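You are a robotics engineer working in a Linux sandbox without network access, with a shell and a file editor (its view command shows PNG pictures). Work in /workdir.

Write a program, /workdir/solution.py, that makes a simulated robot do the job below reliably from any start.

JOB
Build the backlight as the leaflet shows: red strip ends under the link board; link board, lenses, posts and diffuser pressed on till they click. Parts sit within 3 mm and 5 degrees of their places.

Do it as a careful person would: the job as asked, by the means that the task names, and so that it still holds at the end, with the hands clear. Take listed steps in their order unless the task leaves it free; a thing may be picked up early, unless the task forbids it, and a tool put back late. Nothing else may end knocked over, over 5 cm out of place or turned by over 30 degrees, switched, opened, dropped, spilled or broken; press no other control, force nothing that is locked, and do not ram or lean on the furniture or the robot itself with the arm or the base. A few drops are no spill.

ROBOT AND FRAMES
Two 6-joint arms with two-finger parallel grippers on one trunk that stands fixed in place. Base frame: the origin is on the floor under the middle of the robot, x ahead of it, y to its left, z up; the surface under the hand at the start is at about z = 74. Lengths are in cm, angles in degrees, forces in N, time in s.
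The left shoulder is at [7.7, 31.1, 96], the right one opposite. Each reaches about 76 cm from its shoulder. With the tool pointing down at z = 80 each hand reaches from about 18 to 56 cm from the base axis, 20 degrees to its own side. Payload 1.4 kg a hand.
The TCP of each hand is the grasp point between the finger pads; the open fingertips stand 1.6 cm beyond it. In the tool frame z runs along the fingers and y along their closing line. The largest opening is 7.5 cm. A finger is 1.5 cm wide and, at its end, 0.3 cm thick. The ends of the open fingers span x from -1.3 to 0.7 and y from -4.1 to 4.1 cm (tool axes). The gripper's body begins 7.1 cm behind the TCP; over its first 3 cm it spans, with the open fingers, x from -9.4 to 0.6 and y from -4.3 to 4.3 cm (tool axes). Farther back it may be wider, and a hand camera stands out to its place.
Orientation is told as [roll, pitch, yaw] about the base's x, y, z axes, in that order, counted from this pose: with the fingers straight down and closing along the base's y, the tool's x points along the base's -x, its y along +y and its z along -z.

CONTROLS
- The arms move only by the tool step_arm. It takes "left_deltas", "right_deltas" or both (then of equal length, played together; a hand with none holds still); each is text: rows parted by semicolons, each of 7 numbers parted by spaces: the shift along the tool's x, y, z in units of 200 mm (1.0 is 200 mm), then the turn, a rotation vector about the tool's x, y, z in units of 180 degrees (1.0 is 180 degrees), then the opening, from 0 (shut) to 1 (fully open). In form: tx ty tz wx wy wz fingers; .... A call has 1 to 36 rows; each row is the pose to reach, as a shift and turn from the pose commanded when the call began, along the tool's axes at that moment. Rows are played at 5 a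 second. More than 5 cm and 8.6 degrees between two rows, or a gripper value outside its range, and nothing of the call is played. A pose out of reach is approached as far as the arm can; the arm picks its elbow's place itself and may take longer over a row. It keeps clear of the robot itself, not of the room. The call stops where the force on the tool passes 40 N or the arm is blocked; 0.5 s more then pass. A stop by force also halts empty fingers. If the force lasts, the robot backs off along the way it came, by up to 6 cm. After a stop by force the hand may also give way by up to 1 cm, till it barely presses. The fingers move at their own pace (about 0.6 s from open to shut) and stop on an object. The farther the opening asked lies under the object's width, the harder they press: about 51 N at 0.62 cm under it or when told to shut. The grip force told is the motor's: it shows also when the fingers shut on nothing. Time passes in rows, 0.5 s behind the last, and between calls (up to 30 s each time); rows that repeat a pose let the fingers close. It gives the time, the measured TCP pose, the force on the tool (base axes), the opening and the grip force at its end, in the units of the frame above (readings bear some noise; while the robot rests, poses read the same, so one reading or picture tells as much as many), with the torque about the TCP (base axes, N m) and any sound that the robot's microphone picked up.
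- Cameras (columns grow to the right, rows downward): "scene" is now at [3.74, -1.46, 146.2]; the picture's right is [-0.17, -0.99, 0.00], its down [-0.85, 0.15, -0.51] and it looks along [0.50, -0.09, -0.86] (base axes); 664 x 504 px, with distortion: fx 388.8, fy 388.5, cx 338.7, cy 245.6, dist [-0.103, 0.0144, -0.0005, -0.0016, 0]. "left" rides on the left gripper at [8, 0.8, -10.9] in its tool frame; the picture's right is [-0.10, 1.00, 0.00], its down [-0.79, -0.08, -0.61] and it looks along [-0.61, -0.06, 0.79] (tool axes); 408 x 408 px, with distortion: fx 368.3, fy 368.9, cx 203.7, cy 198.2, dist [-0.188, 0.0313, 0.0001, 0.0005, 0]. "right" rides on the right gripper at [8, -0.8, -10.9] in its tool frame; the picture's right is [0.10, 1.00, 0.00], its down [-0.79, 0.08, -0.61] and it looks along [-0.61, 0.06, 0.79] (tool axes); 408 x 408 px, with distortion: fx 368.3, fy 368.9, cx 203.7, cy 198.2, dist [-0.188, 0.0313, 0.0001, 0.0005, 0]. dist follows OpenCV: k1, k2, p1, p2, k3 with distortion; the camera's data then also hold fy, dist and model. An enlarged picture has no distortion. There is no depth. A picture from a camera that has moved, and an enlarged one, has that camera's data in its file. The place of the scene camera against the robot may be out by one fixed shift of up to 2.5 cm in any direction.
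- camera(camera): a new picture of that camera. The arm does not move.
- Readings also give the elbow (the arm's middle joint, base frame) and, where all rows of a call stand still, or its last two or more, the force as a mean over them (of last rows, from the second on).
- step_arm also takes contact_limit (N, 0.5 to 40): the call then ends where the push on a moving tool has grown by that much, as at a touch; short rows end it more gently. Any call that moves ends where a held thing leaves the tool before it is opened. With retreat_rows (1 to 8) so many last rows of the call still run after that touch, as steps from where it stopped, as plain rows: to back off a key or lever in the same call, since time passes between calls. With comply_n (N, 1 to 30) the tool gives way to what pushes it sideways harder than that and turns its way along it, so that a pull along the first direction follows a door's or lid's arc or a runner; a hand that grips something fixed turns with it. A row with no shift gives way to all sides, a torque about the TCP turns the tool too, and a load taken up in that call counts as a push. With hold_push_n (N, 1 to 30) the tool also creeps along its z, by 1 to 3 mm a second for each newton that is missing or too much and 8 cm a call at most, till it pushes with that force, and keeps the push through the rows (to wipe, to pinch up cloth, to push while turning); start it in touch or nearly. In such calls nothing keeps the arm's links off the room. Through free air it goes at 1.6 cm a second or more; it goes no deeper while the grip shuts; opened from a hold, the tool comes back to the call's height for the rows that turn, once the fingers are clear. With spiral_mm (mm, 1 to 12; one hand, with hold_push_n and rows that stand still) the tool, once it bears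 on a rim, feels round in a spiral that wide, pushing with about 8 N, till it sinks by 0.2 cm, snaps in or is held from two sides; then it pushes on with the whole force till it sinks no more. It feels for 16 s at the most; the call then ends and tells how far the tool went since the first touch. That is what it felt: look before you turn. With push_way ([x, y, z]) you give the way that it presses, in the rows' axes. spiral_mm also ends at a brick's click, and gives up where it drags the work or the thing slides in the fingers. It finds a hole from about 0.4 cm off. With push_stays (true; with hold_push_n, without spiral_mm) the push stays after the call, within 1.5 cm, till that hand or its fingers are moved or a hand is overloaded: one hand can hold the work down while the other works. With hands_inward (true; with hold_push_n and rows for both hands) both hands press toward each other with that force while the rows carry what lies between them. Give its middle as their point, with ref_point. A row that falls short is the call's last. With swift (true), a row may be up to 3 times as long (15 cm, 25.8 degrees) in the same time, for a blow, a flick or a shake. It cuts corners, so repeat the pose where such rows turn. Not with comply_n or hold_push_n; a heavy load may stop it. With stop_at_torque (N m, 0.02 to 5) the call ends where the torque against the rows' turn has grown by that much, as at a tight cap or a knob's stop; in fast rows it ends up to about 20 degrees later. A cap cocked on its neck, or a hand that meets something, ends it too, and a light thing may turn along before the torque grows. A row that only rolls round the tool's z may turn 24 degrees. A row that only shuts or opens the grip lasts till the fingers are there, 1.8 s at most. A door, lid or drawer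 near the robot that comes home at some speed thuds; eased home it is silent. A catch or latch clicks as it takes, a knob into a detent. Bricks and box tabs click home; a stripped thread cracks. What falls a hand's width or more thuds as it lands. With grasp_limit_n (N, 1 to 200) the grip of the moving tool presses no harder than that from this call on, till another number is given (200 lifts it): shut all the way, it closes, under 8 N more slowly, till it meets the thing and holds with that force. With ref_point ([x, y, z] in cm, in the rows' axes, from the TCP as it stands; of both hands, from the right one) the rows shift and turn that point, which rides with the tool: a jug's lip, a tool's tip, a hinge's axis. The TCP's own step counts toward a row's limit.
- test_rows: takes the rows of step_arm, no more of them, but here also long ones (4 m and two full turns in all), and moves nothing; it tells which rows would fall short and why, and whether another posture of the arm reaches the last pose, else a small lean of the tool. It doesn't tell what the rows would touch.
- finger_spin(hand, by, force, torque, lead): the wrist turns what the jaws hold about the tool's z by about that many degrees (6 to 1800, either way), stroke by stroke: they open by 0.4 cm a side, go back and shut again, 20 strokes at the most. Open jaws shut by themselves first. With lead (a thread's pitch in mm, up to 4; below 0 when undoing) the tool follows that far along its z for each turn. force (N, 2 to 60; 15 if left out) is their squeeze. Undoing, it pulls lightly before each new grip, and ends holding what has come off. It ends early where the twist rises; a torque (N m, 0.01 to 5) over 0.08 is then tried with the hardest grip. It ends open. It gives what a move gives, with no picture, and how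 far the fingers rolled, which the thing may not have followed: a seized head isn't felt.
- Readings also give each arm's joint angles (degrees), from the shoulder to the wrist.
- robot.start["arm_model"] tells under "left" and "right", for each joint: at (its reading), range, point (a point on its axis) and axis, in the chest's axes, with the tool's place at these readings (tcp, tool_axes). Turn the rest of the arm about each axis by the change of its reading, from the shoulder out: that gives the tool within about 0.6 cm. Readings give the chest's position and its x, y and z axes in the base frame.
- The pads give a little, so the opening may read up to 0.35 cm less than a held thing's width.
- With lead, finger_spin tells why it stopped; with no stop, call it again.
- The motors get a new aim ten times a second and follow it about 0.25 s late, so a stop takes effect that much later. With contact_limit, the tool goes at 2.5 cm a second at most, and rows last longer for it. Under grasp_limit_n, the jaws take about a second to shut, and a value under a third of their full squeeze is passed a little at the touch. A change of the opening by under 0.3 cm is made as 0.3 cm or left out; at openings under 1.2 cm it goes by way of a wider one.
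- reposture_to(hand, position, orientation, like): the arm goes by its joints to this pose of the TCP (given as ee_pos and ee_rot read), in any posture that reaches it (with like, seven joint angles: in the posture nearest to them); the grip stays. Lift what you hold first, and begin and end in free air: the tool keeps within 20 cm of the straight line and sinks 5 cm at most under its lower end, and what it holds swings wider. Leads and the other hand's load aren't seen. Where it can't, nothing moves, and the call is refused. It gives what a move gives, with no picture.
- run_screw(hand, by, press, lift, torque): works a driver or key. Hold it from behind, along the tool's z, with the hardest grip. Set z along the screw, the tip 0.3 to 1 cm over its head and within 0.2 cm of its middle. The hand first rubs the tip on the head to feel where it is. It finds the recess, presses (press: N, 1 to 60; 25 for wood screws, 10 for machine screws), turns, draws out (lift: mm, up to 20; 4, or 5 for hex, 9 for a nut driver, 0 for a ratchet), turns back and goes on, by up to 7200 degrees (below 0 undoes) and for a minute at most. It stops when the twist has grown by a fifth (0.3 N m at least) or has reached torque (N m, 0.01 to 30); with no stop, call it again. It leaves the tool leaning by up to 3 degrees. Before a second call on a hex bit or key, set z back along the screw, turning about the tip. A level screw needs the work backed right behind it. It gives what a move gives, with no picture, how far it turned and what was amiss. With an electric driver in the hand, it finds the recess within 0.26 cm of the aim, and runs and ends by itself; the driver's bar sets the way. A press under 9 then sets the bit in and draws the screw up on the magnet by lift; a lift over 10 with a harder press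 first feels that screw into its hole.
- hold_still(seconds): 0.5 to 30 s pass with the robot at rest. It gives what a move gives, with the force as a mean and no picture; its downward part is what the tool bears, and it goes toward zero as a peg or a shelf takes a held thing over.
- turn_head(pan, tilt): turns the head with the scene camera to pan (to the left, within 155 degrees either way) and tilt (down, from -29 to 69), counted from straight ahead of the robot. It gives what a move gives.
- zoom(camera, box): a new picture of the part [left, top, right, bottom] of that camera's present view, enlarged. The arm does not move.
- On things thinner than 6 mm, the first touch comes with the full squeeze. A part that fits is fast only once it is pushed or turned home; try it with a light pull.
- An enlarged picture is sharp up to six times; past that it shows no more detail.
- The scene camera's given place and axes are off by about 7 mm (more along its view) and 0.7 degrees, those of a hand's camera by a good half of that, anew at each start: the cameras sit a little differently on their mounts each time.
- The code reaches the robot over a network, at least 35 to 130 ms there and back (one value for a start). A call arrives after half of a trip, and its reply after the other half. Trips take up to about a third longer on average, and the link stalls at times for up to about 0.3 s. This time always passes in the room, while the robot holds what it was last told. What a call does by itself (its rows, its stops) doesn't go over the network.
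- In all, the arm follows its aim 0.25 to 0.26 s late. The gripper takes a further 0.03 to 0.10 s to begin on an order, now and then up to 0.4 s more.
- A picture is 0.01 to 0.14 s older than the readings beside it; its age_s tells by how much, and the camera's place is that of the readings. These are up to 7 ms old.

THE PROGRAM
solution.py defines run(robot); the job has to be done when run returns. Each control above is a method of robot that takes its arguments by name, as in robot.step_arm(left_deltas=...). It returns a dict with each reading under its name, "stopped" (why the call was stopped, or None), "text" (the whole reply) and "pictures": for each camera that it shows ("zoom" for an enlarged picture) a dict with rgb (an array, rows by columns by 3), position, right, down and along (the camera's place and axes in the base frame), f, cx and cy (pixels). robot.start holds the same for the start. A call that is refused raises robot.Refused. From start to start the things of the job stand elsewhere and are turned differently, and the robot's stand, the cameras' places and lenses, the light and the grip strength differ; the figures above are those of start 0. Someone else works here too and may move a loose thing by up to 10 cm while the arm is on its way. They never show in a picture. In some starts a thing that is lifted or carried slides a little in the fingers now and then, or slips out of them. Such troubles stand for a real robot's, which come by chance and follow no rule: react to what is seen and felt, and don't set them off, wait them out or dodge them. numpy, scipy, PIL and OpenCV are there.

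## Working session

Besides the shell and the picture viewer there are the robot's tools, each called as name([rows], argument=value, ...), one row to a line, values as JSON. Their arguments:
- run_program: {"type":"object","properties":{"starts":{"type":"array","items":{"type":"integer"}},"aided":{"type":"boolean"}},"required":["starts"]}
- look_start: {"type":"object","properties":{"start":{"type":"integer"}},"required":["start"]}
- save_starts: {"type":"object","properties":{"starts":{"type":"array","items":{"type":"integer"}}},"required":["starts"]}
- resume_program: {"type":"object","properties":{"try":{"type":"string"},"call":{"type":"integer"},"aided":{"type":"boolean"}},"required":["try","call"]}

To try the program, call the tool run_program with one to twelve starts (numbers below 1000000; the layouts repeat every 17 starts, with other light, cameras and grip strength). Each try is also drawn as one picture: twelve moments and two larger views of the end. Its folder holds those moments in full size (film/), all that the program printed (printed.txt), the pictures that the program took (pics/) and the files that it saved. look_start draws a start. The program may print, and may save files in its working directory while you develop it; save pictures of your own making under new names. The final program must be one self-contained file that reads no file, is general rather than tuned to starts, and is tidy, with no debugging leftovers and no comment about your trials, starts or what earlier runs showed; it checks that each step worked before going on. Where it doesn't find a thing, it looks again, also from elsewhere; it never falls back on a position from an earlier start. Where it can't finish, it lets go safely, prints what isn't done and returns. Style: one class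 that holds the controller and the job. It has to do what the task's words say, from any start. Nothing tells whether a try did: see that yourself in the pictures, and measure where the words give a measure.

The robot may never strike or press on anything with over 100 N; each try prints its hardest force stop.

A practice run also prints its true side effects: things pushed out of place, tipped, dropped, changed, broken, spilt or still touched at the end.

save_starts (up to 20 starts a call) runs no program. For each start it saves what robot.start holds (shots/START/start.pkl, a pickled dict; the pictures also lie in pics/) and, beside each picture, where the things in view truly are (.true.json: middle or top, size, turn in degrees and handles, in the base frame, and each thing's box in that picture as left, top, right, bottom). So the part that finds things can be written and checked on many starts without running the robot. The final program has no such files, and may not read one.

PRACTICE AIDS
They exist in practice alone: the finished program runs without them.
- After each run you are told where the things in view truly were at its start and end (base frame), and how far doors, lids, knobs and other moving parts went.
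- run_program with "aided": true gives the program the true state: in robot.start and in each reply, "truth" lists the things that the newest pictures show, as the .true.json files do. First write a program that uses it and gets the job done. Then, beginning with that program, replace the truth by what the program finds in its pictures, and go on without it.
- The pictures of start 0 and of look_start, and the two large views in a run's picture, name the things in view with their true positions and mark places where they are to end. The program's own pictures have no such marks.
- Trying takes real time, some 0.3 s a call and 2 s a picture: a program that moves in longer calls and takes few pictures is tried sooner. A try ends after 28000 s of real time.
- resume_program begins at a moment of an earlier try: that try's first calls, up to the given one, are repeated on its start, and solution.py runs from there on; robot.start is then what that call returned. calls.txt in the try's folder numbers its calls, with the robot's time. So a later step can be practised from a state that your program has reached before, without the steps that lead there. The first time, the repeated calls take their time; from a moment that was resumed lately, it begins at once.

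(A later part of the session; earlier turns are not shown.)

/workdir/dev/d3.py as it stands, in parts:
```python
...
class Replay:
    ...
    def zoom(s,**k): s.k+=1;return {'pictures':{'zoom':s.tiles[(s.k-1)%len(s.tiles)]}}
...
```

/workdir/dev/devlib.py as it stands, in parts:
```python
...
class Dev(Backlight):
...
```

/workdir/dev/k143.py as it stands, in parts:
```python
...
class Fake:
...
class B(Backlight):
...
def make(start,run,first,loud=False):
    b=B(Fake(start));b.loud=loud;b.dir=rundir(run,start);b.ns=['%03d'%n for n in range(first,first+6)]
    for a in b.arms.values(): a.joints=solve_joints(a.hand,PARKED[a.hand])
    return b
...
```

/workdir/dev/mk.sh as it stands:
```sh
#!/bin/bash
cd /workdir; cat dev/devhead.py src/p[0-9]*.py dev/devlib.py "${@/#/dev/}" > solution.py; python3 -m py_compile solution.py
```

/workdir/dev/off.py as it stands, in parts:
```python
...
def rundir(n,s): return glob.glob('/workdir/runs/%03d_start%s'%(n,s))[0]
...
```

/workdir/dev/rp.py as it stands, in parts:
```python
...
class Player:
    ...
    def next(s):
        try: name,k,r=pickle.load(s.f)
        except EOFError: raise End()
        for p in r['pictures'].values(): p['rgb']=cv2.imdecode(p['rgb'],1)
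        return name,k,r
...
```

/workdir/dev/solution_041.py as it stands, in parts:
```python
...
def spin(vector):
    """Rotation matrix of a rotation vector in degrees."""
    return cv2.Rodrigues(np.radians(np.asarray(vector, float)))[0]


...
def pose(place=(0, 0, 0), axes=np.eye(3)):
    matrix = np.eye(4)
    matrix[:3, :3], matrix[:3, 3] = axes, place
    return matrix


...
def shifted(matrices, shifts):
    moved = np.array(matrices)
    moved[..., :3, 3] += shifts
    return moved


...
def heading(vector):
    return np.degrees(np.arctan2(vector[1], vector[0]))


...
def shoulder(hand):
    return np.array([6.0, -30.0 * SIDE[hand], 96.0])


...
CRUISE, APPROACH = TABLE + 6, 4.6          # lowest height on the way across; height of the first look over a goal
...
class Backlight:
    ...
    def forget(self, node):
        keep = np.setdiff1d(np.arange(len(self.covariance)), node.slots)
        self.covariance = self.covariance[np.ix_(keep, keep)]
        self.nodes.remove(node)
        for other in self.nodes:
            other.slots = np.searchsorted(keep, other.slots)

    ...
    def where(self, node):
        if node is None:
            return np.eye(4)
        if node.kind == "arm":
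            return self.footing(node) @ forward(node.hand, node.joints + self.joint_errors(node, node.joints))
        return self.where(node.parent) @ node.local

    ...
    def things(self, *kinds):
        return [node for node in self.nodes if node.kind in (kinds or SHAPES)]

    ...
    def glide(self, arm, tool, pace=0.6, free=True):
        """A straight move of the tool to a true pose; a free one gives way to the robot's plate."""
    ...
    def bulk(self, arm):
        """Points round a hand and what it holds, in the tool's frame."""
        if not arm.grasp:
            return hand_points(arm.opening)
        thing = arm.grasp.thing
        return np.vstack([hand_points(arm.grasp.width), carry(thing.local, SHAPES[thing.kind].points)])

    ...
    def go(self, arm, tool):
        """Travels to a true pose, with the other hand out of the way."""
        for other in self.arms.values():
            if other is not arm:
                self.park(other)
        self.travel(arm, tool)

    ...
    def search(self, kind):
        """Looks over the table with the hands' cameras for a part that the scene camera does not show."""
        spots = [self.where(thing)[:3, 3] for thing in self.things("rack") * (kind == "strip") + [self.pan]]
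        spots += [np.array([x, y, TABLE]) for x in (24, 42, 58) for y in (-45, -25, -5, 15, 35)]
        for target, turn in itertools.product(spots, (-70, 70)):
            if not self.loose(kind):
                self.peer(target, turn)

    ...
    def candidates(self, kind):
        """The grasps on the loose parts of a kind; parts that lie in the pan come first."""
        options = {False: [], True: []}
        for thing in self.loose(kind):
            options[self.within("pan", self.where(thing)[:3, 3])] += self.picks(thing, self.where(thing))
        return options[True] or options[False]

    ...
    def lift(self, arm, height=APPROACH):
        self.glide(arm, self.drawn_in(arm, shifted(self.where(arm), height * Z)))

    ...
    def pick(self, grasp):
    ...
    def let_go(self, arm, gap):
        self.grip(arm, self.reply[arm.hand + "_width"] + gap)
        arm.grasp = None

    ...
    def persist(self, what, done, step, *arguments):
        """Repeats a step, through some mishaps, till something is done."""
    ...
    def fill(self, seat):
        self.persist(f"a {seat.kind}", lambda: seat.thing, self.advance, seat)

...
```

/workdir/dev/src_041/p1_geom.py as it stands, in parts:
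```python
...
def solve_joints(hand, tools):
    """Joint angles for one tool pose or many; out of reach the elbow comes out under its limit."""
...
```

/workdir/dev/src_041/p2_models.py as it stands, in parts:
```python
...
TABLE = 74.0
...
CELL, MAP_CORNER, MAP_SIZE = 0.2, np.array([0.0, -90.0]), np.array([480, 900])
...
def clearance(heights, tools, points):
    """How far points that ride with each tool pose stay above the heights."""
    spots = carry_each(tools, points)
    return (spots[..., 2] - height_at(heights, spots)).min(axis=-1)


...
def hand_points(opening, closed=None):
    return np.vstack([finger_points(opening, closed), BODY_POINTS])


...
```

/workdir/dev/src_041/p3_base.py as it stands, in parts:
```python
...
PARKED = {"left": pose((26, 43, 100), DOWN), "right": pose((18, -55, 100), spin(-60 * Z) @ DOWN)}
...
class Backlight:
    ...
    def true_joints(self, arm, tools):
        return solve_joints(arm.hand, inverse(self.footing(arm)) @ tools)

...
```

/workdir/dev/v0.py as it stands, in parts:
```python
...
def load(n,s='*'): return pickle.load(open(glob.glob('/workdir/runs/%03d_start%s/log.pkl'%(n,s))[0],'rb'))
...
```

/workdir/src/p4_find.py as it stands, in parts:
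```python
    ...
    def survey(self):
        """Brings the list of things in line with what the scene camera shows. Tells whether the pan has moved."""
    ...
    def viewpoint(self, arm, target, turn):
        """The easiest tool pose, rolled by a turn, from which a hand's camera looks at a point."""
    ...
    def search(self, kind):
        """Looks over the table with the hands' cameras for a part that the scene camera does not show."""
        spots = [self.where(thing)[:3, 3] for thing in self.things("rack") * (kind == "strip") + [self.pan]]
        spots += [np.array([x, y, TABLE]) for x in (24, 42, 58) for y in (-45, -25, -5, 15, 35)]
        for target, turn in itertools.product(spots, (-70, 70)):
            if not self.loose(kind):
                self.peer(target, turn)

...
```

View /tmp/p.png

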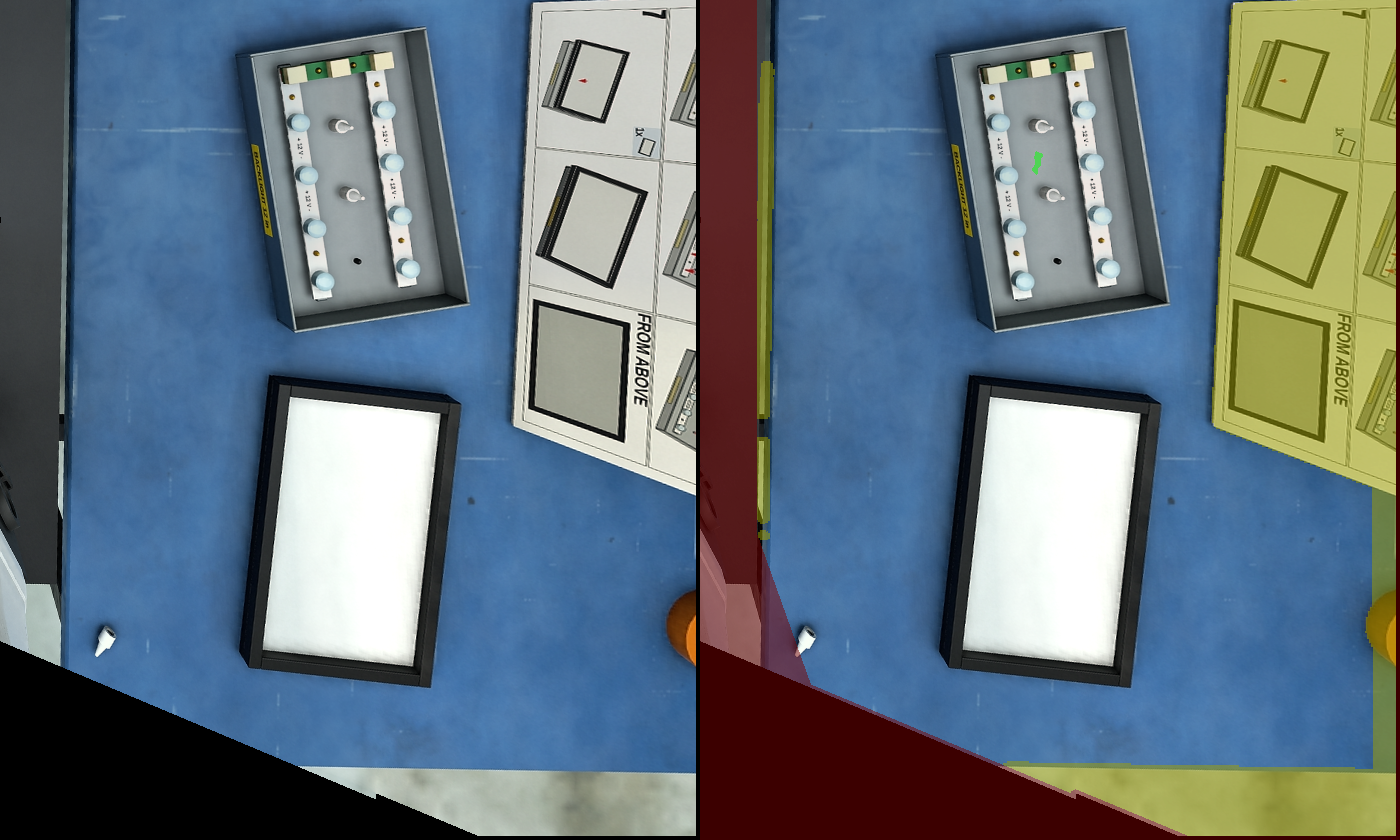

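```bash
cd /workdir; for r in 038 041; do for d in runs/${r}_start*; do echo "$d first $(stat -c %y $d/pics/000_scene.png | cut -c12-19) sol $(stat -c %y $d/solution.py | cut -c12-19) end $(stat -c %y $d/printed.txt | cut -c12-19) $(tail -1 $d/calls.txt)"; done; done; stat -c %y solution.py dev/solution_038.py dev/solution_041.py; cat dev/devhead.py; cat dev/devlib.py | head -90; cat dev/xres5.py
```

```text
runs/038_start131 first 00:00:00 sol 20:21:03 end 21:33:22 754 1024.6 s step_arm
runs/038_start132 first 00:00:00 sol 20:20:28 end 21:33:22 703 1081.3 s step_arm
runs/038_start133 first 00:00:00 sol 20:19:53 end 21:02:19 276 479.5 s step_arm
runs/038_start134 first 00:00:00 sol 20:20:26 end 21:20:33 611 864.8 s step_arm
runs/038_start135 first 00:00:00 sol 20:20:28 end 21:46:46 837 1294.2 s step_arm
runs/038_start136 first 00:00:00 sol 20:21:00 end 21:34:57 703 1104.5 s step_arm
runs/038_start137 first 00:00:00 sol 20:21:01 end 21:18:57 583 816.5 s step_arm
runs/038_start138 first 00:00:00 sol 20:20:25 end 21:28:23 666 987.2 s step_arm
runs/038_start139 first 00:00:00 sol 20:19:53 end 21:28:37 635 965.4 s step_arm
runs/038_start140 first 00:00:00 sol 20:20:58 end 21:20:08 382 1107.3 s step_arm
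runs/038_start141 first 00:00:00 sol 20:19:53 end 21:25:14 631 901.7 s step_arm
runs/038_start142 first 00:00:00 sol 20:19:53 end 21:26:06 640 1000.1 s step_arm
runs/041_start143 first 00:00:00 sol 23:14:55 end 00:41:02 927 1650.2 s step_arm
runs/041_start144 first 00:00:00 sol 23:15:28 end 00:16:35 664 1018.9 s step_arm
runs/041_start145 first 00:00:00 sol 23:14:23 end 00:18:48 698 1048.1 s step_arm
runs/041_start146 first 00:00:00 sol 23:14:58 end 00:17:57 735 1066.4 s step_arm
runs/041_start147 first 00:00:00 sol 23:14:23 end 00:21:00 776 1077.6 s step_arm
runs/041_start148 first 00:00:00 sol 23:15:30 end 00:14:27 674 967.4 s step_arm
runs/041_start149 first 00:00:00 sol 23:14:55 end 00:15:01 646 947.3 s step_arm
runs/041_start150 first 00:00:00 sol 23:15:29 end 00:13:02 661 949.8 s step_arm
runs/041_start151 first 00:00:00 sol 23:14:55 end 00:17:53 731 973.1 s step_arm
runs/041_start152 first 00:00:00 sol 23:14:24 end 00:24:47 774 1193.4 s step_arm
runs/041_start153 first 00:00:00 sol 23:15:27 end 00:15:26 695 997.4 s step_arm
runs/041_start154 first 00:00:00 sol 23:14:21 end 00:06:45 580 799.1 s step_arm
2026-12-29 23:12:37.810123781 +0000
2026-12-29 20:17:52.549339217 +0000
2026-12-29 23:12:37.915561072 +0000
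import os
os.environ.setdefault('OPENBLAS_NUM_THREADS','1')

import pickle,time,traceback,zlib
np.set_printoptions(precision=2,suppress=True,linewidth=200)
NAMES={'backlight pan':'pan','light strip':'strip','frosted lens':'lens','support post':'post','link board':'board','framed diffuser':'diffuser'}
class Tap:
    def __init__(s,robot):
        s._r=robot;s.start=robot.start;s.Refused=robot.Refused;s.n=0;s.f=open('log.pk','wb');s.truth=[];s.part=0
        if len(s.start.get('pictures',{}))<3:
            s.start=dict(robot.hold_still(seconds=.5));s.start['pictures']={c:robot.camera(camera=c)['pictures'][c] for c in('scene','left','right')}
        s.dump(('start',{},s.start))
    def dump(s,e):
        name,k,r=e;r=dict(r);r['pictures']={c:{**p,'rgb':cv2.imencode('.png',np.ascontiguousarray(p['rgb']))[1]} for c,p in r.get('pictures',{}).items()}
        if s.f.tell()>35e6: s.part+=1;s.f=open('log.pk%d'%s.part,'wb')
        pickle.dump((name,k,r),s.f);s.f.flush()
    def __getattr__(s,name):
        def call(**k):
            r=getattr(s._r,name)(**k);s.n+=1;s.dump((name,k,r))
            if r.get('pictures'):
                T=r.get('truth',[]);s.truth=T['things'] if isinstance(T,dict) else T
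            return r
        return call
LOG=open('dev.txt','w',buffering=1) if not os.environ.get('OFFLINE') else None
def say(*a): print(*a,file=LOG)
def true_pose(t):
    k=NAMES[t['name']];return pose(t['centre'],spin((t['yaw']+(180 if k=='post' and t['tilt']>45 else 0))*Z)@spin((90 if t['tilt']>60 else 0)*Y))@pose((0,0,-t['size'][2]/2))
def fmt(x):
    if isinstance(x,(float,np.floating)): return '%.2f'%x
    if isinstance(x,(tuple,list)): return '('+' '.join(fmt(y) for y in x)+')'
    if isinstance(x,np.ndarray): return '['+' '.join('%.2f'%y for y in x.ravel())+']'
    return str(x)
class TimeUp(Exception): pass
class Dev(Backlight):
    limit=2300;stop_after=None;prefill=0
    def log(s,*a):
        if a[0] not in('guess','blot','peak') or s.robot.n>12: say(s.robot.n,'%.0f'%s.reply['time_s'],*map(fmt,a))
    def note(s,t):
        s.log('NOTE',str(t))
        if isinstance(t,Exception) and not isinstance(t,RuntimeError): say('TRACE',traceback.format_exc());print('TRACE',repr(t))
    def call(s,c,**k):
        if s.reply['time_s']>s.limit: raise TimeUp()
        r=Backlight.call(s,c,**k)
        if r.get('heard'): s.log('HEARD',r['heard'])
        return r
    def tru(s,thing):
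        """true and estimated middle, in the pan's frame"""
        T=[t for t in s.robot.truth if NAMES.get(t['name'])==thing.kind];P=[t for t in s.robot.truth if 'pan' in t['name']]
        if P: s.tp=true_pose(P[0])
        if not T or not hasattr(s,'tp') or not s.pan: return ''
        c=SHAPES[thing.kind].corners;m=carry(s.tp@inverse(s.where(s.pan))@s.where(thing),(c.min(0)+c.max(0))/2)
        t=min(T,key=lambda t:norm(m-t['centre']))
        return 'err %s tilt %.0f/%d'%(fmt(m-t['centre']),angle(s.where(thing)[:3,2],Z),t['tilt'])
    def check_hold(s,arm,pic):
        r=Backlight.check_hold(s,arm,pic);s.log('  true',s.tru(arm.grasp.thing));return r
    def find_pan(s,plan):
        r=Backlight.find_pan(s,plan)
        for seat in s.seats[:s.prefill]: seat.thing=s.new_thing(seat.kind,seat.local.copy(),[.02]*6,s.pan)
        s.prefill=0;return r
    def survey(s):
        r=Backlight.survey(s);s.log('SURVEY moved',r,{k:s.missing(k) for k in COUNT if s.missing(k)});return r
    def observe(s,picture,node,doubt=0,least=0.62,**finger):
        s.last=None;r=Backlight.observe(s,picture,node,doubt,least,**finger);f=s.last
        if r is False or (r and f.surprise>12 and least>0): s.log('   obs',r,node.kind,node.number,s.where(node)[:3,3],f.share,f.count,'s%.0f'%f.surprise)
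        return r
    def compare(s,*a,**k): s.last=Backlight.compare(s,*a,**k);return s.last
    def grip(s,arm,o,rows=4):
        if o==0 and getattr(s,'target',None) is not None and s.target in s.nodes: s.log('  target',s.tru(s.target))
        return Backlight.grip(s,arm,o,rows)
    def pick(s,g): s.target=g.thing;Backlight.pick(s,g);s.target=None
    def drag(s,p): s.log('DRAG',p.thing.kind,p.arm.hand,s.where(p.thing)[:3,3],p.way,p.cost);Backlight.drag(s,p)
    def press_on(s,spot): s.log('PRESS',spot);r=Backlight.press_on(s,spot);s.view_of_pan();s.log('  true',[(t['centre'],t['tilt']) for t in s.robot.truth if t['name'] in('framed diffuser','backlight pan')]);return r
    def fill(s,seat):
        s.log('==== SEAT',sum(x.thing is not None for x in s.seats),seat.kind);Backlight.fill(s,seat)
def run(robot):
    d=Dev(Tap(robot))
    try: d.build()
    except TimeUp: d.log('TIME UP')
    except Exception: say(traceback.format_exc());print(traceback.format_exc()[-300:])
    print('filled',sum(x.thing is not None for x in d.seats),'t',d.reply['time_s'])

_gb=Dev.get_bearings
def gb(s):
    for a in s.arms.values(): a.aim_known=False
    _gb(s)
Dev.get_bearings=gb
_fill=Dev.fill
def fill(s,seat):
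    if seat.kind==STOP: raise TimeUp()
    _fill(s,seat)
Dev.fill=fill;STOP='board'
_play=Dev.play
def play(s,arm,path):
    watch=getattr(s,'turning',False) and not arm.grasp and arm.opening==0
    if watch: s.call('camera',camera='scene');s.call('camera',camera=arm.hand)
    try: _play(s,arm,path)
    finally:
        if watch: s.call('camera',camera='scene');s.call('camera',camera=arm.hand);s.log('LAID',s.reply[arm.hand+'_ft_force'],s.reply[arm.hand+'_width'],s.where(arm)[:3,3],[t for t in s.robot.truth if 'strip' in t['name']])
Dev.play=play
_to=Dev.turn_over
def to(s,arm):
    s.log('TURN',arm.hand,arm.grasp.total,[T[:3,3] for T in arm.grasp.path]);s.turning=True
    try: _to(s,arm)
    finally: s.turning=False
Dev.turn_over=to
Dev.limit=600
_sv=Dev.survey
def sv(s):
    r=_sv(s);s.log('STRIPS',[(s.where(t)[:3,3],s.where(t)[2,2]) for t in s.things('strip')],[(t['centre'],t['tilt']) for t in s.robot.truth if 'strip' in t['name']])
    if s.oriented and len(s.things('strip'))==2 and all(s.where(t)[2,2]>0 for t in s.things('strip')): raise TimeUp()
    return r
Dev.survey=sv
```

```bash
cd /workdir; cat src/p6_handle.py
```

```text
    # ------------------------------------------------------------ handling

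    def lift(self, arm, height=APPROACH):
        self.glide(arm, self.drawn_in(arm, shifted(self.where(arm), height * Z)))

    def come_over(self, arm, thing, hold):
        """Travels to a point over a loose part and makes sure that the part still lies there."""
        before = self.where(thing)
        self.go(arm, shifted(before @ hold, APPROACH * Z))
        picture, seen = self.look_at(arm, thing)
        if seen or self.observe(picture, thing, ASTRAY, least=max(0.75 - 0.07 * self.mishaps, 0.5)) is not False:
            return
        self.forget(thing)
        self.rummage(arm, picture, before[:3, 3])
        self.up_to_date &= self.missing(thing.kind) <= 0 and thing.kind != "diffuser"    # too large for one view
        raise RuntimeError(f"the {thing.kind} does not lie as it did")

    def pick(self, grasp):
        arm, thing = grasp.arm, grasp.thing

        def goal(height=0.0):
            return shifted(self.where(thing) @ grasp.hold, height * Z)

        arm.opening = grasp.opening
        self.setbacks.append(goal())
        self.come_over(arm, thing, grasp.hold)
        room = clearance(self.heights(thing), goal(), hand_points(grasp.opening, grasp.width))
        if room < -0.3 or (room > 0.3 and grasp.thin) or joint_margin(self.true_joints(arm, goal())) < 0.3:
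            raise RuntimeError(f"the {thing.kind} needs another grasp")
        for height in (1.5, 0.6):
            self.glide(arm, goal(height))
            self.look_at(arm, thing, goal()[:3, 3])
        for _ in range(4):
            miss = twist_to(goal(), self.where(arm))
            if miss[2] < -0.1:
                self.glide(arm, goal(), 0.5, free=False)
            elif norm(miss[:2]) > 0.2 and not grasp.thin:
                self.trim(arm, goal()[:3, 3], miss * (1, 1, 0, 0, 0, 0))
        self.log("at grasp", twist_to(goal(), self.where(arm)))
        if twist_to(goal(), self.where(arm))[2] < -0.6:
            raise RuntimeError(f"something keeps the fingers from the {thing.kind}")
        if grasp.thin:
            self.push(arm, 3)
        if thing.kind in ROUND:    # its size in a close view tells how far off it is
            self.look_at(arm, thing, carry(self.where(thing), SHAPES[thing.kind].middle), 55)
        offset = twist_to(inverse(self.where(arm)) @ goal(), np.eye(4))
        self.up_to_date, was_up_to_date = False, self.up_to_date
        width = self.grip(arm, 0)
        self.log("width", width, offset)
        if not -0.36 < width - grasp.width < 0.15:
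            raise RuntimeError(f"the fingers missed the {thing.kind}")
        # The pads centre the part and turn it square; in their own plane it stays as it lay.
        held = nudged(np.eye(4), offset * (1, 0, 1, 0, 1, 0)) @ inverse(grasp.hold)
        self.reattach(thing, arm, self.where(arm) @ held, [0.1, 0.05, 0.1, 1.5, 1.5, 1])
        arm.grasp, self.up_to_date = grasp, was_up_to_date
        seat, low = self.seat_under(thing), self.where(arm)
        self.lift(arm)
        if seat and self.observe(self.snap(arm), self.pan, least=0.5) is False:    # it is fast: the pan has come along
            self.up_to_date = False
            self.attempt(self.glide, arm, low, 0.5, False)
            self.leave(arm, seat)
        else:
            self.check_hold(arm, self.snap(arm, None if SHAPES[thing.kind].radius > 6 else self.where(arm)[:3, 3]))
        self.setbacks.pop()

    def check_hold(self, arm, picture):
        """Sees how the held part sits in the fingers, for it may have slid."""
        grasp = arm.grasp
        if self.reply[arm.hand + "_width"] < grasp.width - 0.5:
            raise RuntimeError(f"the {grasp.thing.kind} has left the fingers")
        fits = [self.compare(picture, grasp.thing, doubt) for doubt in (CREPT, SLID)]
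        fits = [fit for fit in fits if fit and fit.count >= 24 and fit.share > 0.5]
        if fits:    # where the outline in view fits many poses, a slide must show plainly
            margin = {"lens": 0.25, "post": 0.25, "diffuser": 0.15}.get(grasp.thing.kind, 0.06)
            self.absorb(max(fits, key=lambda fit: fit.share - margin * (fit is not fits[0])))
        self.log("hold", [(round(fit.share, 2), fit.count, round(fit.surprise)) for fit in fits],
                 twist_to(grasp.thing.local @ grasp.hold, np.eye(4)))
        grasp.hold = inverse(grasp.thing.local)

    def let_go(self, arm, gap):
        self.grip(arm, self.reply[arm.hand + "_width"] + gap)
        arm.grasp = None

    def leave(self, arm, seat):
        """Lets go of a part that is on its seat, and draws the hand away."""
        seat.thing = arm.grasp.thing
        self.let_go(arm, 0.6)
        self.reattach(seat.thing, self.pan, self.site(seat), 0.02)
        self.loosen(self.pan, (0.03, 0.03, 0, 0, 0, 0.1))
        self.lift(arm)

    def put_down(self, arm, plan):
        """Sets the held part down on the way to its seat."""
        thing, carried = arm.grasp.thing, plan.tool @ arm.grasp.thing.local

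        def goal(height):
            return shifted(carried @ inverse(thing.local), height * Z)

        self.detour += DETOUR
        self.go(arm, goal(APPROACH))
        picture = self.snap(arm)
        self.check_hold(arm, picture)
        self.take_in(picture, thing)
        if angle(goal(0)[:3, 2], plan.tool[:3, 2]) > 5:
            raise RuntimeError(f"the {thing.kind} has turned in the fingers")
        self.glide(arm, goal(0.6))
        self.glide(arm, goal(0), 0.5, free=False)
        self.push(arm, 2.5, rows=2)
        self.push(arm, 0, rows=1)
        miss = twist_to(self.where(thing), carried)
        self.log("put", miss)
        if norm(miss[:3]) > 1.5 or miss[2] > 0.55 + 0.3 * self.mishaps:
            self.setbacks.append(plan.tool)
            raise RuntimeError(f"the {thing.kind} does not come down on the table")
        self.let_go(arm, 0.9)
        self.reattach(thing, None, nudged(plan.rest, miss * (1, 1, 0, 0, 0, 1)), [0.2, 0.2, 0.03, 0.7, 0.7, 4])
        self.tie(thing, arm)
        self.lift(arm)
        self.come_over(arm, thing, inverse(self.where(thing)) @ shifted(self.where(arm), -APPROACH * Z))

    def turn_over(self, arm):
        """Lays a strip that is held from its back face up on the table."""
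        thing, path = arm.grasp.thing, arm.grasp.path
        self.go(arm, shifted(path[0], Z))
        self.forget(thing)
        arm.grasp, self.up_to_date = None, False
        self.play(arm, self.rows_along(arm, [self.motor_joints(arm, tool) for tool in path], 0.25))
        self.let_go(arm, 1.2)
        self.lift(arm)

    def drag(self, plan):
        """Slides a part with the closed fingertips, resting lightly on it or just behind it."""
        arm, thing = plan.arm, plan.thing
        arm.opening = 0.0
        self.come_over(arm, thing, plan.hold)
        self.glide(arm, shifted(self.where(thing) @ plan.hold, Z))
        self.look_at(arm, thing, self.where(thing)[:3, 3])
        start = self.where(thing) @ plan.hold
        self.setbacks.append(start)
        self.forget(thing)
        self.up_to_date = False
        self.glide(arm, start, 0.5, free=False)
        self.push(arm, 2)
        load = self.loaded(arm, 2)
        path = [self.motor_joints(arm, shifted(start, part * plan.length * plan.way)) + load
                for part in np.linspace(0.2, 1.2, 6)]
        self.play(arm, self.rows_along(arm, path, 0.15))
        self.lift(arm)

    def press(self, arm, hardest):
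        """Presses down, harder and harder, till something clicks. Tells whether it did."""
        before, force = self.clicks, 8.0
        while True:
            pushed = self.attempt(self.push, arm, force)
            felt = norm(self.reply[arm.hand + "_ft_force"])
            self.log("push", force, self.reply[arm.hand + "_ft_force"], self.clicks - before)
            harder = min(force + 6, hardest, force * 38 / max(felt, 1))
            if self.clicks > before or harder < force + 1 or not pushed:
                break
            force = harder
        self.attempt(self.push, arm, 0.5, 2)
        return self.clicks > before

    def look_at_seat(self, arm, near):
        """Sees the held part and the pan in one picture, and makes sure that the pan has not been moved."""
        thing = arm.grasp.thing
        point = carry(self.where(arm), 1.5 * Z) if near and SHAPES[thing.kind].radius < 6 else None
        picture = self.snap(arm, point, 110)
        self.check_hold(arm, picture)
        for node in self.things("strip", "lens") if thing.kind == "lens" else ():
            self.loosen(node, PLAY * (node.parent is self.pan))
        fits = [self.compare(picture, node) for node in self.things() if self.pan in (node, node.parent)]
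        fits = [fit for fit in fits if fit and fit.count >= 24]
        self.log("seat", [(fit.node.kind, round(fit.share, 2), fit.count, round(fit.surprise)) for fit in fits])
        if not near and fits and sum(fit.share * fit.count for fit in fits) < 0.5 * sum(fit.count for fit in fits):
            self.up_to_date = False
            raise RuntimeError("the pan is not where it was")
        for fit in fits:
            self.observe(picture, fit.node, least=0.52)
        if thing.kind == "diffuser" or abs(arm.grasp.hold[0, 3]) > 6:    # the hand's camera misses its far end
            self.observe(self.view_of_pan(), thing, least=0.55)

    def view_of_pan(self):
        """An enlarged picture of the pan from the scene camera."""
        lens = prepare(self.robot.start["pictures"]["scene"])
        pixel = project(lens, carry(inverse(self.where(self.head)), self.where(self.pan)[:3, 3] + 3 * Z))
        box_ = [*(pixel - (125, 95)).astype(int).tolist(), *(pixel + (125, 95)).astype(int).tolist()]
        picture = prepare(self.call("zoom", camera="scene", box=box_)["pictures"]["zoom"])
        picture.camera, picture.turned = self.head, np.eye(4)
        return picture

    def miss(self, thing, goal, where):
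        """The twist that takes a part from a pose to its goal, and how far that moves the part's holes sideways."""
        twist = twist_to(goal, where) * (1, 1, 1, 1, 1, thing.kind not in ROUND)
        return twist, norm(twist[:2]) + np.radians(abs(twist[5])) * 0.6 * SHAPES[thing.kind].radius

    def line_up(self, arm, entry):
        """Brings the held part, by looking and trimming, to where the shoulder will lower it into its place."""
        thing = arm.grasp.thing
        for attempt in range(8):
            self.look_at_seat(arm, near=True)
            where = self.where(thing)
            height = where[2, 3] - entry()[2, 3]
            miss, aside = self.miss(thing, entry(), self.lowered(arm, where, height))
            self.log("miss", height, miss)
            slant = norm(miss[3:5]) / (1 + 0.15 * attempt)
            if not 0.15 < height < 0.9 or norm(miss[:2]) > 0.5 or slant > (1.1 if SHAPES[thing.kind].radius > 6 else 3):
                if height < 0.9:
                    self.lift(arm, 1.2)
                self.glide(arm, self.lowered(arm, entry(), -HOVER) @ inverse(thing.local))
            elif aside > 0.07 + 0.03 * attempt:
                self.trim(arm, where[:3, 3], miss)
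            else:
                return
        raise RuntimeError(f"the {thing.kind} can't be lined up")

    def ease_in(self, arm, place):
        """Lowers the held part by the shoulder alone; if it lands on its pins, slides it till it drops over them."""
        thing, clicks = arm.grasp.thing, self.clicks
        slide, drop = np.zeros(6), twist_to(self.where(thing), place())[2]
        for attempt in range(9):
            self.trim(arm, self.where(thing)[:3, 3], slide, drop + 0.27)
            self.log("down", twist_to(self.where(thing), place(0)))
            self.look_at_seat(arm, near=True)
            miss, aside = self.miss(thing, place(UNPRESSED[thing.kind]), self.where(thing))
            self.log("seen down", twist_to(self.where(thing), place(0)))
            if self.clicks > clicks or np.hypot(aside, min(miss[2], 0)) < (0.5 if thing.kind == "diffuser" else 0.22):
                return
            if aside > 0.8 or miss[2] < -0.8:    # something may lie in the way
                self.up_to_date = False
                break
            slide, drop = miss * (1 + 0.15 * (attempt + 1) / max(aside, 0.25)), 0
            if attempt > 3 or (attempt > 0 and aside < 0.12):    # the view does not tell the way: feel round
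                slide = miss + np.r_[0.33 * spin(135 * attempt * Z) @ X, 0, 0, 0]
        raise RuntimeError(f"the {thing.kind} came down beside its place")

    def install(self, arm, seat, turn):
        """Takes the held part to its seat, presses it home and lets go."""
        thing = arm.grasp.thing

        def place(height=ENTRY[seat.kind]):
            return shifted(self.site(seat) @ turn, height * Z)

        self.setbacks.append(place(0) @ inverse(thing.local))
        self.go(arm, place(APPROACH) @ inverse(thing.local))
        self.look_at_seat(arm, near=False)
        tool = place(0) @ inverse(thing.local)
        if (clearance(self.heights(), tool, hand_points(arm.grasp.width)) < -0.3
                or joint_margin(self.true_joints(arm, tool)) < 0.3):
            raise RuntimeError(f"the {thing.kind} has turned in the fingers")
        self.glide(arm, shifted(self.lowered(arm, place(), -HOVER), 0.9 * Z) @ inverse(thing.local))
        self.look_at_seat(arm, near=True)
        self.glide(arm, self.lowered(arm, place(), -HOVER) @ inverse(thing.local))
        self.line_up(arm, place)
        before = self.clicks
        try:
            self.ease_in(arm, place)
        except MISHAPS:
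            if self.clicks == before:    # what has clicked is fast, whatever else went wrong
                raise
        if seat.kind in ("strip", "diffuser"):
            self.push(arm, PUSH[seat.kind])
            self.log("pushed", twist_to(self.where(thing), place(0)))
            if twist_to(self.where(thing), place(0))[2] > 0.28 + 0.3 * (seat.kind == "diffuser"):
                raise RuntimeError(f"the {thing.kind} does not go down")
            self.push(arm, 0.5, rows=2)
        elif self.clicks == before and not self.press(arm, min(PUSH[seat.kind] + 2 * len(self.setbacks), 38)):
            arm.grasp.failed = True
            raise RuntimeError(f"the {thing.kind} did not click")
        self.setbacks.pop()
        self.leave(arm, seat)
        if seat.kind == "strip":
            self.check_seat(seat, self.snap(arm))

    def check_seat(self, seat, picture):
        """Measures how a part that does not click lies; one that is not down on its place counts as loose again."""
        thing = seat.thing
        home = thing.local
        self.take_in(picture, thing)
        seen = self.observe(picture, thing, (0.2, 0.2, 0.2, 2, 1, 1), least=0.55)
        ends = SHAPES[thing.kind].corners
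        apart = norm(carry(thing.local, ends) - carry(home, ends)).max()
        self.log("check", seen, apart, twist_to(thing.local, home))
        if seen is False or apart > (0.36 if seat.kind == "strip" else 0.6):
            seat.thing, self.up_to_date = None, bool(seen) and self.up_to_date
            self.reattach(thing, None, self.where(thing), [0.1, 0.1, 0.1, 1, 1, 1])
            raise RuntimeError(f"the {thing.kind} is not down on its place")
        self.reattach(thing, self.pan, self.where(self.pan) @ home, [0.04, 0.04, 0.03, 0.3, 0.1, 0.2])

    def press_on(self, spot):
        """Presses with closed fingertips on a spot, given in the pan's frame. Tells whether something clicked."""
        point, options = carry(self.where(self.pan), spot), []
        for arm, lean, roll in itertools.product(self.arms.values(), range(-10, 31, 5), range(-90, 91, 30)):
            axes = spin(heading(point - shoulder(arm.hand)) * Z) @ spin(-lean * Y) @ spin(roll * Z) @ DOWN
            tool = pose(point - FINGER_TIP * axes[:, 2], axes)
            cost = self.visit_costs(arm, tool[None])[0] + abs(lean) / 10 + cramp(arm.hand, tool, 34)
            options.append(Record(cost=cost, arm=arm, tool=tool))
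        best = min(options, key=lambda option: option.cost)
        if not np.isfinite(best.cost):
            return False
        best.arm.opening = 0.0
        self.go(best.arm, shifted(best.tool, 2 * Z))
        self.grip(best.arm, 0, rows=2)
        self.glide(best.arm, best.tool, 0.4, free=False)
        clicked = self.press(best.arm, 38)
        self.attempt(self.lift, best.arm, 3)
        return clicked
```

```bash
cd /workdir; sed -i 's/for x in (24, 42, 58) for y in (-45, -25, -5, 15, 35)\]/for x in (24, 42, 58) for y in (-62, -45, -25, -5, 15, 35)]/' src/p4_find.py; diff -r src dev/src_041; ls shots | tr '\n' ' '; echo
python3 - <<'E'
import pickle,os
for s in (143,7,24,41,0,8):
    p=f'/workdir/shots/{s}/start.pkl'
    if os.path.exists(p):
        d=pickle.load(open(p,'rb'));print(s,d['pictures']['scene']['f'],d['head pan, tilt'])
E
cd dev; cat > kview.py <<'E'
from k143 import *
for s,first in ((143,5),(144,5),(145,5),(146,5),(147,5),(148,5)):
    d=rundir(41,s);first=int(sorted(glob.glob(d+'/pics/*zoom.png'))[0].split('/')[-1][:3])
    b=make(s,41,first) if os.path.exists(f'/workdir/shots/{s}') else None
    if b is None:
        b=B(Fake(143));b.loud=False;b.dir=d;b.ns=['%03d'%n for n in range(first,first+6)]
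        for a in b.arms.values(): a.joints=solve_joints(a.hand,PARKED[a.hand])
    b.survey();cells=MAP_CORNER+CELL*np.argwhere(b.bare)
    print(s,'bare x %.0f..%.0f y %.0f..%.0f'%(cells[:,0].min(),cells[:,0].max(),cells[:,1].min(),cells[:,1].max()))
    for x in (24,42,58):
        for turn in (-70,70):
            t=b.viewpoint(b.arms['right'],np.array([x,-62,TABLE]),turn)
            print('  ',x,turn,None if t is None else (t[:3,3].round(0),round(float(clearance(b.ground,t[None],hand_points(7.5))[0]),1),b.true_joints(b.arms['right'],t).round(0)))
E
timeout 200 python3 kview.py
```

```text
diff -r src/p4_find.py dev/src_041/p4_find.py
264c264
<         spots += [np.array([x, y, TABLE]) for x in (24, 42, 58) for y in (-62, -45, -25, -5, 15, 35)]
---
>         spots += [np.array([x, y, TABLE]) for x in (24, 42, 58) for y in (-45, -25, -5, 15, 35)]
0 1 10 11 12 13 14 143 15 16 2 3 4 5 6 7 8 9 
143 397.6 [2.7, 62.2]
7 327.9 [3.6, 62.6]
0 388.8 [-9.9, 59.2]
8 394.2 [-6.2, 56.2]
143 bare x 20..82 y -71..59
   24 -70 (array([ 26., -61.,  84.]), 7.9, array([-63.,  31.,  99.,  50.,  90.,  68.]))
   24 70 (array([ 24., -60.,  84.]), 7.4, array([-44.,  35.,  99.,  53., 109., -52.]))
   42 -70 (array([ 44., -60.,  84.]), 7.9, array([-44.,  59.,  50.,  71.,  90.,  68.]))
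   42 70 (array([ 42., -60.,  84.]), 7.4, array([-29.,  61.,  52.,  72., 109., -56.]))
   58 -70 (array([ 56., -55.,  87.]), 9.9, array([-31.,  55.,  52.,  53.,  90.,  70.]))
   58 70 (array([ 52., -57.,  87.]), 9.5, array([-20.,  58.,  50.,  56., 114., -58.]))
144 bare x 21..82 y -77..45
   24 -70 (array([ 26., -61.,  84.]), 7.9, array([-63.,  31.,  99.,  50.,  90.,  68.]))
   24 70 (array([ 24., -60.,  84.]), 7.4, array([-44.,  35.,  99.,  53., 109., -52.]))
   42 -70 (array([ 44., -60.,  84.]), 7.9, array([-44.,  59.,  50.,  71.,  90.,  68.]))
   42 70 (array([ 42., -60.,  84.]), 7.4, array([-29.,  61.,  52.,  72., 109., -56.]))
   58 -70 (array([ 56., -55.,  87.]), 9.9, array([-31.,  55.,  52.,  53.,  90.,  70.]))
   58 70 (array([ 52., -57.,  87.]), 9.5, array([-20.,  58.,  50.,  56., 114., -58.]))
145 bare x 23..83 y -77..45
   24 -70 (array([ 26., -61.,  84.]), 7.9, array([-63.,  31.,  99.,  50.,  90.,  68.]))
   24 70 (array([ 24., -60.,  84.]), 7.4, array([-44.,  35.,  99.,  53., 109., -52.]))
   42 -70 (array([ 44., -60.,  84.]), 7.9, array([-44.,  59.,  50.,  71.,  90.,  68.]))
   42 70 (array([ 42., -60.,  84.]), 7.4, array([-29.,  61.,  52.,  72., 109., -56.]))
   58 -70 (array([ 56., -55.,  87.]), 9.9, array([-31.,  55.,  52.,  53.,  90.,  70.]))
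   58 70 (array([ 52., -57.,  87.]), 9.5, array([-20.,  58.,  50.,  56., 114., -58.]))
146 bare x 23..83 y -73..56
   24 -70 (array([ 26., -61.,  84.]), 7.9, array([-63.,  31.,  99.,  50.,  90.,  68.]))
   24 70 (array([ 24., -60.,  84.]), 7.4, array([-44.,  35.,  99.,  53., 109., -52.]))
   42 -70 (array([ 44., -60.,  84.]), 7.9, array([-44.,  59.,  50.,  71.,  90.,  68.]))
   42 70 (array([ 42., -60.,  84.]), 7.4, array([-29.,  61.,  52.,  72., 109., -56.]))
   58 -70 (array([ 56., -55.,  87.]), 9.9, array([-31.,  55.,  52.,  53.,  90.,  70.]))
   58 70 (array([ 52., -57.,  87.]), 9.5, array([-20.,  58.,  50.,  56., 114., -58.]))
147 bare x 21..82 y -74..55
   24 -70 (array([ 26., -61.,  84.]), 7.9, array([-63.,  31.,  99.,  50.,  90.,  68.]))
   24 70 (array([ 24., -60.,  84.]), 7.4, array([-44.,  35.,  99.,  53., 109., -52.]))
   42 -70 (array([ 44., -60.,  84.]), 7.9, array([-44.,  59.,  50.,  71.,  90.,  68.]))
   42 70 (array([ 42., -60.,  84.]), 7.4, array([-29.,  61.,  52.,  72., 109., -56.]))
   58 -70 (array([ 56., -55.,  87.]), 9.9, array([-31.,  55.,  52.,  53.,  90.,  70.]))
   58 70 (array([ 52., -57.,  87.]), 9.5, array([-20.,  58.,  50.,  56., 114., -58.]))
148 bare x 23..82 y -67..63
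   24 -70 (array([ 26., -61.,  84.]), 7.9, array([-63.,  31.,  99.,  50.,  90.,  68.]))
   24 70 (array([ 24., -60.,  84.]), 7.4, array([-44.,  35.,  99.,  53., 109., -52.]))
   42 -70 (array([ 44., -60.,  84.]), 7.9, array([-44.,  59.,  50.,  71.,  90.,  68.]))
   42 70 (array([ 42., -60.,  84.]), 7.4, array([-29.,  61.,  52.,  72., 109., -56.]))
   58 -70 (array([ 56., -55.,  87.]), 9.9, array([-31.,  55.,  52.,  53.,  90.,  70.]))
   58 70 (array([ 52., -57.,  87.]), 9.5, array([-20.,  58.,  50.,  56., 114., -58.]))
```

```bash
cd /workdir; cat > dev/xedge.py <<'E'

_loose=Dev.loose
def loose(s,*kinds):
    r=_loose(s,*kinds)
    return [t for t in r if s.where(t)[1,3]<-48] if kinds==('post',) and getattr(s,'staged',False) else r
Dev.loose=loose
def stage(s):
    spot={398:(23.5,-57.3),328:(27,-65)}.get(round(s.robot.start['pictures']['scene']['f']),(31,-66))
    arm=s.arms['right']
    if not s.up_to_date: s.survey()
    if not arm.grasp:
        g=min((g for g in s.candidates('post') if g.arm is arm),key=lambda g:g.effort);s.pick(g)
    thing=arm.grasp.thing;at=s.where(thing)[:3,3];goal=np.array([*spot,at[2]])
    turn=heading(goal-shoulder('right'))-heading(at-shoulder('right'))
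    tool=pose(goal,spin(turn*Z))@pose(-at)@s.where(arm)
    tool[2,3]-=clearance(s.ground,tool[None],s.bulk(arm))[0]
    s.go(arm,shifted(tool,APPROACH*Z));s.glide(arm,tool,free=False);s.let_go(arm,1.2);s.forget(thing);s.up_to_date=False;s.staged=True;s.lift(arm)
def assemble(s):
    s.persist("finding the things", lambda: s.oriented, s.get_bearings)
    s.persist('staging',lambda:getattr(s,'staged',False),stage,s)
    s.survey();print('t',s.reply['time_s'],'scene camera finds it:',bool(s.loose('post')),[t['centre'] for t in s.robot.truth if 'post' in t['name']])
    for t in s.loose('post'): s.forget(t)
    s.search('post');print('t',s.reply['time_s'],'search finds:',[s.where(t)[:3,3] for t in s.loose('post')],'all',[(t.kind,s.where(t)[:2,3]) for t in s.things() if s.where(t)[1,3]<-55])
    seat=next(x for x in s.seats if x.kind=='post');s.fill(seat);print('t',s.reply['time_s'],'seated',bool(seat.thing),'clicks',s.clicks)
Dev.assemble=assemble;Dev.limit=330
_run=run
def run(robot):
    _run(robot);raise RuntimeError('end of the staged test: this build is not the program')
E
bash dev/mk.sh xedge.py
```

```text
(no output)
```

run_program(starts=[143,7,8], aided=true)

```text
start 143: the program crashed; ended at 335 s after 131 calls; force stops 0; side effects: none; picture: runs/043_start143/film.png
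truly, at the start (base frame, cm): backlight pan middle [46.8, -10.6, 75.6], turned -80.0 degrees; light strip middle [25.3, 31.0, 74.9], turned 99.0 degrees; light strip middle [32.0, 24.3, 75.6], turned -97.0 degrees; link board middle [45.7, 26.9, 75.1], turned 23.0 degrees; frosted lens middle [58.4, 7.1, 74.5], turned 75.0 degrees; frosted lens middle [46.2, 17.9, 75.1], turned 36.0 degrees; frosted lens middle [55.8, 44.2, 74.5], turned 122.0 degrees; frosted lens middle [28.8, -9.2, 74.5], turned 160.0 degrees; frosted lens middle [46.3, 36.5, 74.5], turned 113.0 degrees; frosted lens middle [40.4, 38.3, 74.5], turned -176.0 degrees; frosted lens middle [71.1, 19.4, 74.5], turned -155.0 degrees; frosted lens middle [32.8, 5.2, 74.5], turned 167.0 degrees; support post middle [38.0, 18.9, 75.2], turned -94.0 degrees; support post middle [25.9, 0.1, 74.6], turned 11.0 degrees; framed diffuser middle [47.4, -45.3, 75.0], turned 85.0 degrees; strip rest middle [29.3, 24.7, 74.6], turned -98.0 degrees
truly, at the end (base frame, cm): backlight pan middle [46.8, -10.6, 75.6], turned -80.0 degrees; light strip middle [25.3, 31.0, 74.9], turned 99.0 degrees; light strip middle [32.0, 24.3, 75.6], turned -97.0 degrees; link board middle [45.7, 26.9, 75.1], turned 23.0 degrees; frosted lens middle [58.4, 7.1, 74.5], turned 75.0 degrees; frosted lens middle [46.2, 17.9, 75.1], turned 36.0 degrees; frosted lens middle [55.8, 44.2, 74.5], turned 122.0 degrees; frosted lens middle [28.8, -9.2, 74.5], turned 160.0 degrees; frosted lens middle [46.3, 36.5, 74.5], turned 113.0 degrees; frosted lens middle [40.4, 38.3, 74.5], turned -176.0 degrees; frosted lens middle [71.1, 19.4, 74.5], turned -155.0 degrees; frosted lens middle [32.8, 5.2, 74.5], turned 167.0 degrees; support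 post middle [38.0, 18.9, 75.2], turned -94.0 degrees; support post middle [23.1, -55.3, 74.6], turned 170.0 degrees; support post middle [62.2, 32.7, 74.6], turned -83.0 degrees; framed diffuser middle [47.4, -45.3, 75.0], turned 85.0 degrees
t 99.3 scene camera finds it: False [[38.0, 18.9, 75.2], [23.1, -55.3, 74.6]]
filled 0 t 335.2
Traceback (most recent call last):
  File "solution.py", line 2405, in run
    _run(robot);raise RuntimeError('end of the staged test: this build is not the program')
                ^^^^^^^^^^^^^^^^^^^^^^^^^^^^^^^^^^^^^^^^^^^^^^^^^^^^^^^^^^^^^^^^^^^^^^^^^^^
RuntimeError: end of the staged test: this build is not the program

start 7: the program crashed; ended at 209 s after 117 calls; force stops 0; side effects: none; picture: runs/043_start7/film.png
truly, at the start (base frame, cm): backlight pan middle [46.8, -10.6, 75.6], turned -80.0 degrees; light strip middle [25.3, 31.0, 74.9], turned 99.0 degrees; light strip middle [32.0, 24.3, 75.6], turned -97.0 degrees; link board middle [45.7, 26.9, 75.1], turned 23.0 degrees; frosted lens middle [58.4, 7.1, 74.5], turned 75.0 degrees; frosted lens middle [46.2, 17.9, 75.1], turned 36.0 degrees; frosted lens middle [55.8, 44.2, 74.5], turned 122.0 degrees; frosted lens middle [28.8, -9.2, 74.5], turned 160.0 degrees; frosted lens middle [46.3, 36.5, 74.5], turned 113.0 degrees; frosted lens middle [40.4, 38.3, 74.5], turned -176.0 degrees; frosted lens middle [71.1, 19.4, 74.5], turned -155.0 degrees; frosted lens middle [32.8, 5.2, 74.5], turned 167.0 degrees; support post middle [38.0, 18.9, 75.2], turned -94.0 degrees; support post middle [25.9, 0.1, 74.6], turned 11.0 degrees; support post middle [62.2, 32.7, 74.6], turned -83.0 degrees; framed diffuser middle [47.4, -45.3, 75.0],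 turned 85.0 degrees
truly, at the end (base frame, cm): backlight pan middle [46.8, -10.6, 75.6], turned -80.0 degrees; light strip middle [25.3, 31.0, 74.9], turned 99.0 degrees; light strip middle [32.0, 24.3, 75.6], turned -97.0 degrees; link board middle [45.7, 26.9, 75.1], turned 23.0 degrees; frosted lens middle [58.4, 7.1, 74.5], turned 75.0 degrees; frosted lens middle [46.2, 17.9, 75.1], turned 36.0 degrees; frosted lens middle [55.8, 44.2, 74.5], turned 122.0 degrees; frosted lens middle [28.8, -9.2, 74.5], turned 160.0 degrees; frosted lens middle [46.3, 36.5, 74.5], turned 113.0 degrees; frosted lens middle [40.4, 38.3, 74.5], turned -176.0 degrees; frosted lens middle [71.1, 19.4, 74.5], turned -155.0 degrees; frosted lens middle [32.8, 5.2, 74.5], turned 167.0 degrees; support post middle [38.0, 18.9, 75.2], turned -94.0 degrees; support post middle [45.9, -5.7, 75.8], turned -52.0 degrees; support post middle [62.2, 32.7, 74.6], turned -83.0 degrees; framed diffuser middle [47.4, -45.3, 75.0], turned 85.0 degrees
t 98.2 scene camera finds it: True [[38.0, 18.9, 75.2], [27.0, -63.6, 74.6]]
t 127.1 search finds: [array([ 26.87, -65.32,  74.62])] all [('post', array([ 26.87, -65.32]))]
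t 198.0 seated True clicks 1
filled 1 t 208.7
Traceback (most recent call last):
  File "solution.py", line 2405, in run
    _run(robot);raise RuntimeError('end of the staged test: this build is not the program')
                ^^^^^^^^^^^^^^^^^^^^^^^^^^^^^^^^^^^^^^^^^^^^^^^^^^^^^^^^^^^^^^^^^^^^^^^^^^^
RuntimeError: end of the staged test: this build is not the program

start 8: the program crashed; ended at 335 s after 134 calls; force stops 0; side effects: none; picture: runs/043_start8/film.png
truly, at the start (base frame, cm): backlight pan middle [46.5, -20.1, 75.6], turned 5.0 degrees; light strip middle [29.3, 15.8, 75.4], turned -91.0 degrees; light strip middle [23.8, 16.3, 74.9], turned -94.0 degrees; link board middle [51.0, 6.8, 75.1], turned 18.0 degrees; frosted lens middle [41.3, 19.7, 74.9], turned 10.0 degrees; frosted lens middle [49.0, 18.2, 75.1], turned 86.0 degrees; frosted lens middle [23.2, -16.4, 74.5], turned -60.0 degrees; frosted lens middle [49.4, 29.9, 74.5], turned -95.0 degrees; frosted lens middle [55.2, 18.1, 75.1], turned -116.0 degrees; frosted lens middle [35.4, 29.6, 74.5], turned -122.0 degrees; frosted lens middle [37.7, 12.8, 74.5], turned -11.0 degrees; frosted lens middle [42.1, 34.5, 74.5], turned 80.0 degrees; support post middle [57.4, 6.3, 74.7], turned 45.0 degrees; support post middle [62.9, 15.0, 74.6], turned 33.0 degrees; support post middle [68.1, 24.4, 74.6], turned -31.0 degrees; framed diffuser middle [53.1, -54.3, 75.0], turned -110.0 degrees
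truly, at the end (base frame, cm): backlight pan middle [46.5, -20.1, 75.6], turned 5.0 degrees; light strip middle [29.3, 15.8, 75.4], turned -91.0 degrees; light strip middle [23.8, 16.3, 74.9], turned -94.0 degrees; link board middle [51.0, 6.8, 75.1], turned 18.0 degrees; frosted lens middle [41.3, 19.7, 74.9], turned 10.0 degrees; frosted lens middle [48.9, 18.2, 75.1], turned 86.0 degrees; frosted lens middle [23.2, -16.4, 74.5], turned -60.0 degrees; frosted lens middle [49.4, 29.9, 74.5], turned -95.0 degrees; frosted lens middle [55.1, 18.1, 75.1], turned -116.0 degrees; frosted lens middle [35.4, 29.6, 74.5], turned -122.0 degrees; frosted lens middle [37.7, 12.8, 74.5], turned -11.0 degrees; frosted lens middle [42.1, 34.5, 74.5], turned 80.0 degrees; support post middle [29.1, -64.8, 74.6], turned -134.0 degrees; support post middle [62.9, 15.0, 74.6], turned 33.0 degrees; support post middle [68.1, 24.4, 74.6], turned -31.0 degrees; framed diffuser middle [53.1, -54.3, 75.0], turned -110.0 degrees
t 102.6 scene camera finds it: True [[29.1, -64.8, 74.6], [62.9, 15.0, 74.6], [68.1, 24.4, 74.6]]
filled 0 t 334.6
Traceback (most recent call last):
  File "solution.py", line 2405, in run
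    _run(robot);raise RuntimeError('end of the staged test: this build is not the program')
                ^^^^^^^^^^^^^^^^^^^^^^^^^^^^^^^^^^^^^^^^^^^^^^^^^^^^^^^^^^^^^^^^^^^^^^^^^^^
RuntimeError: end of the staged test: this build is not the program
```

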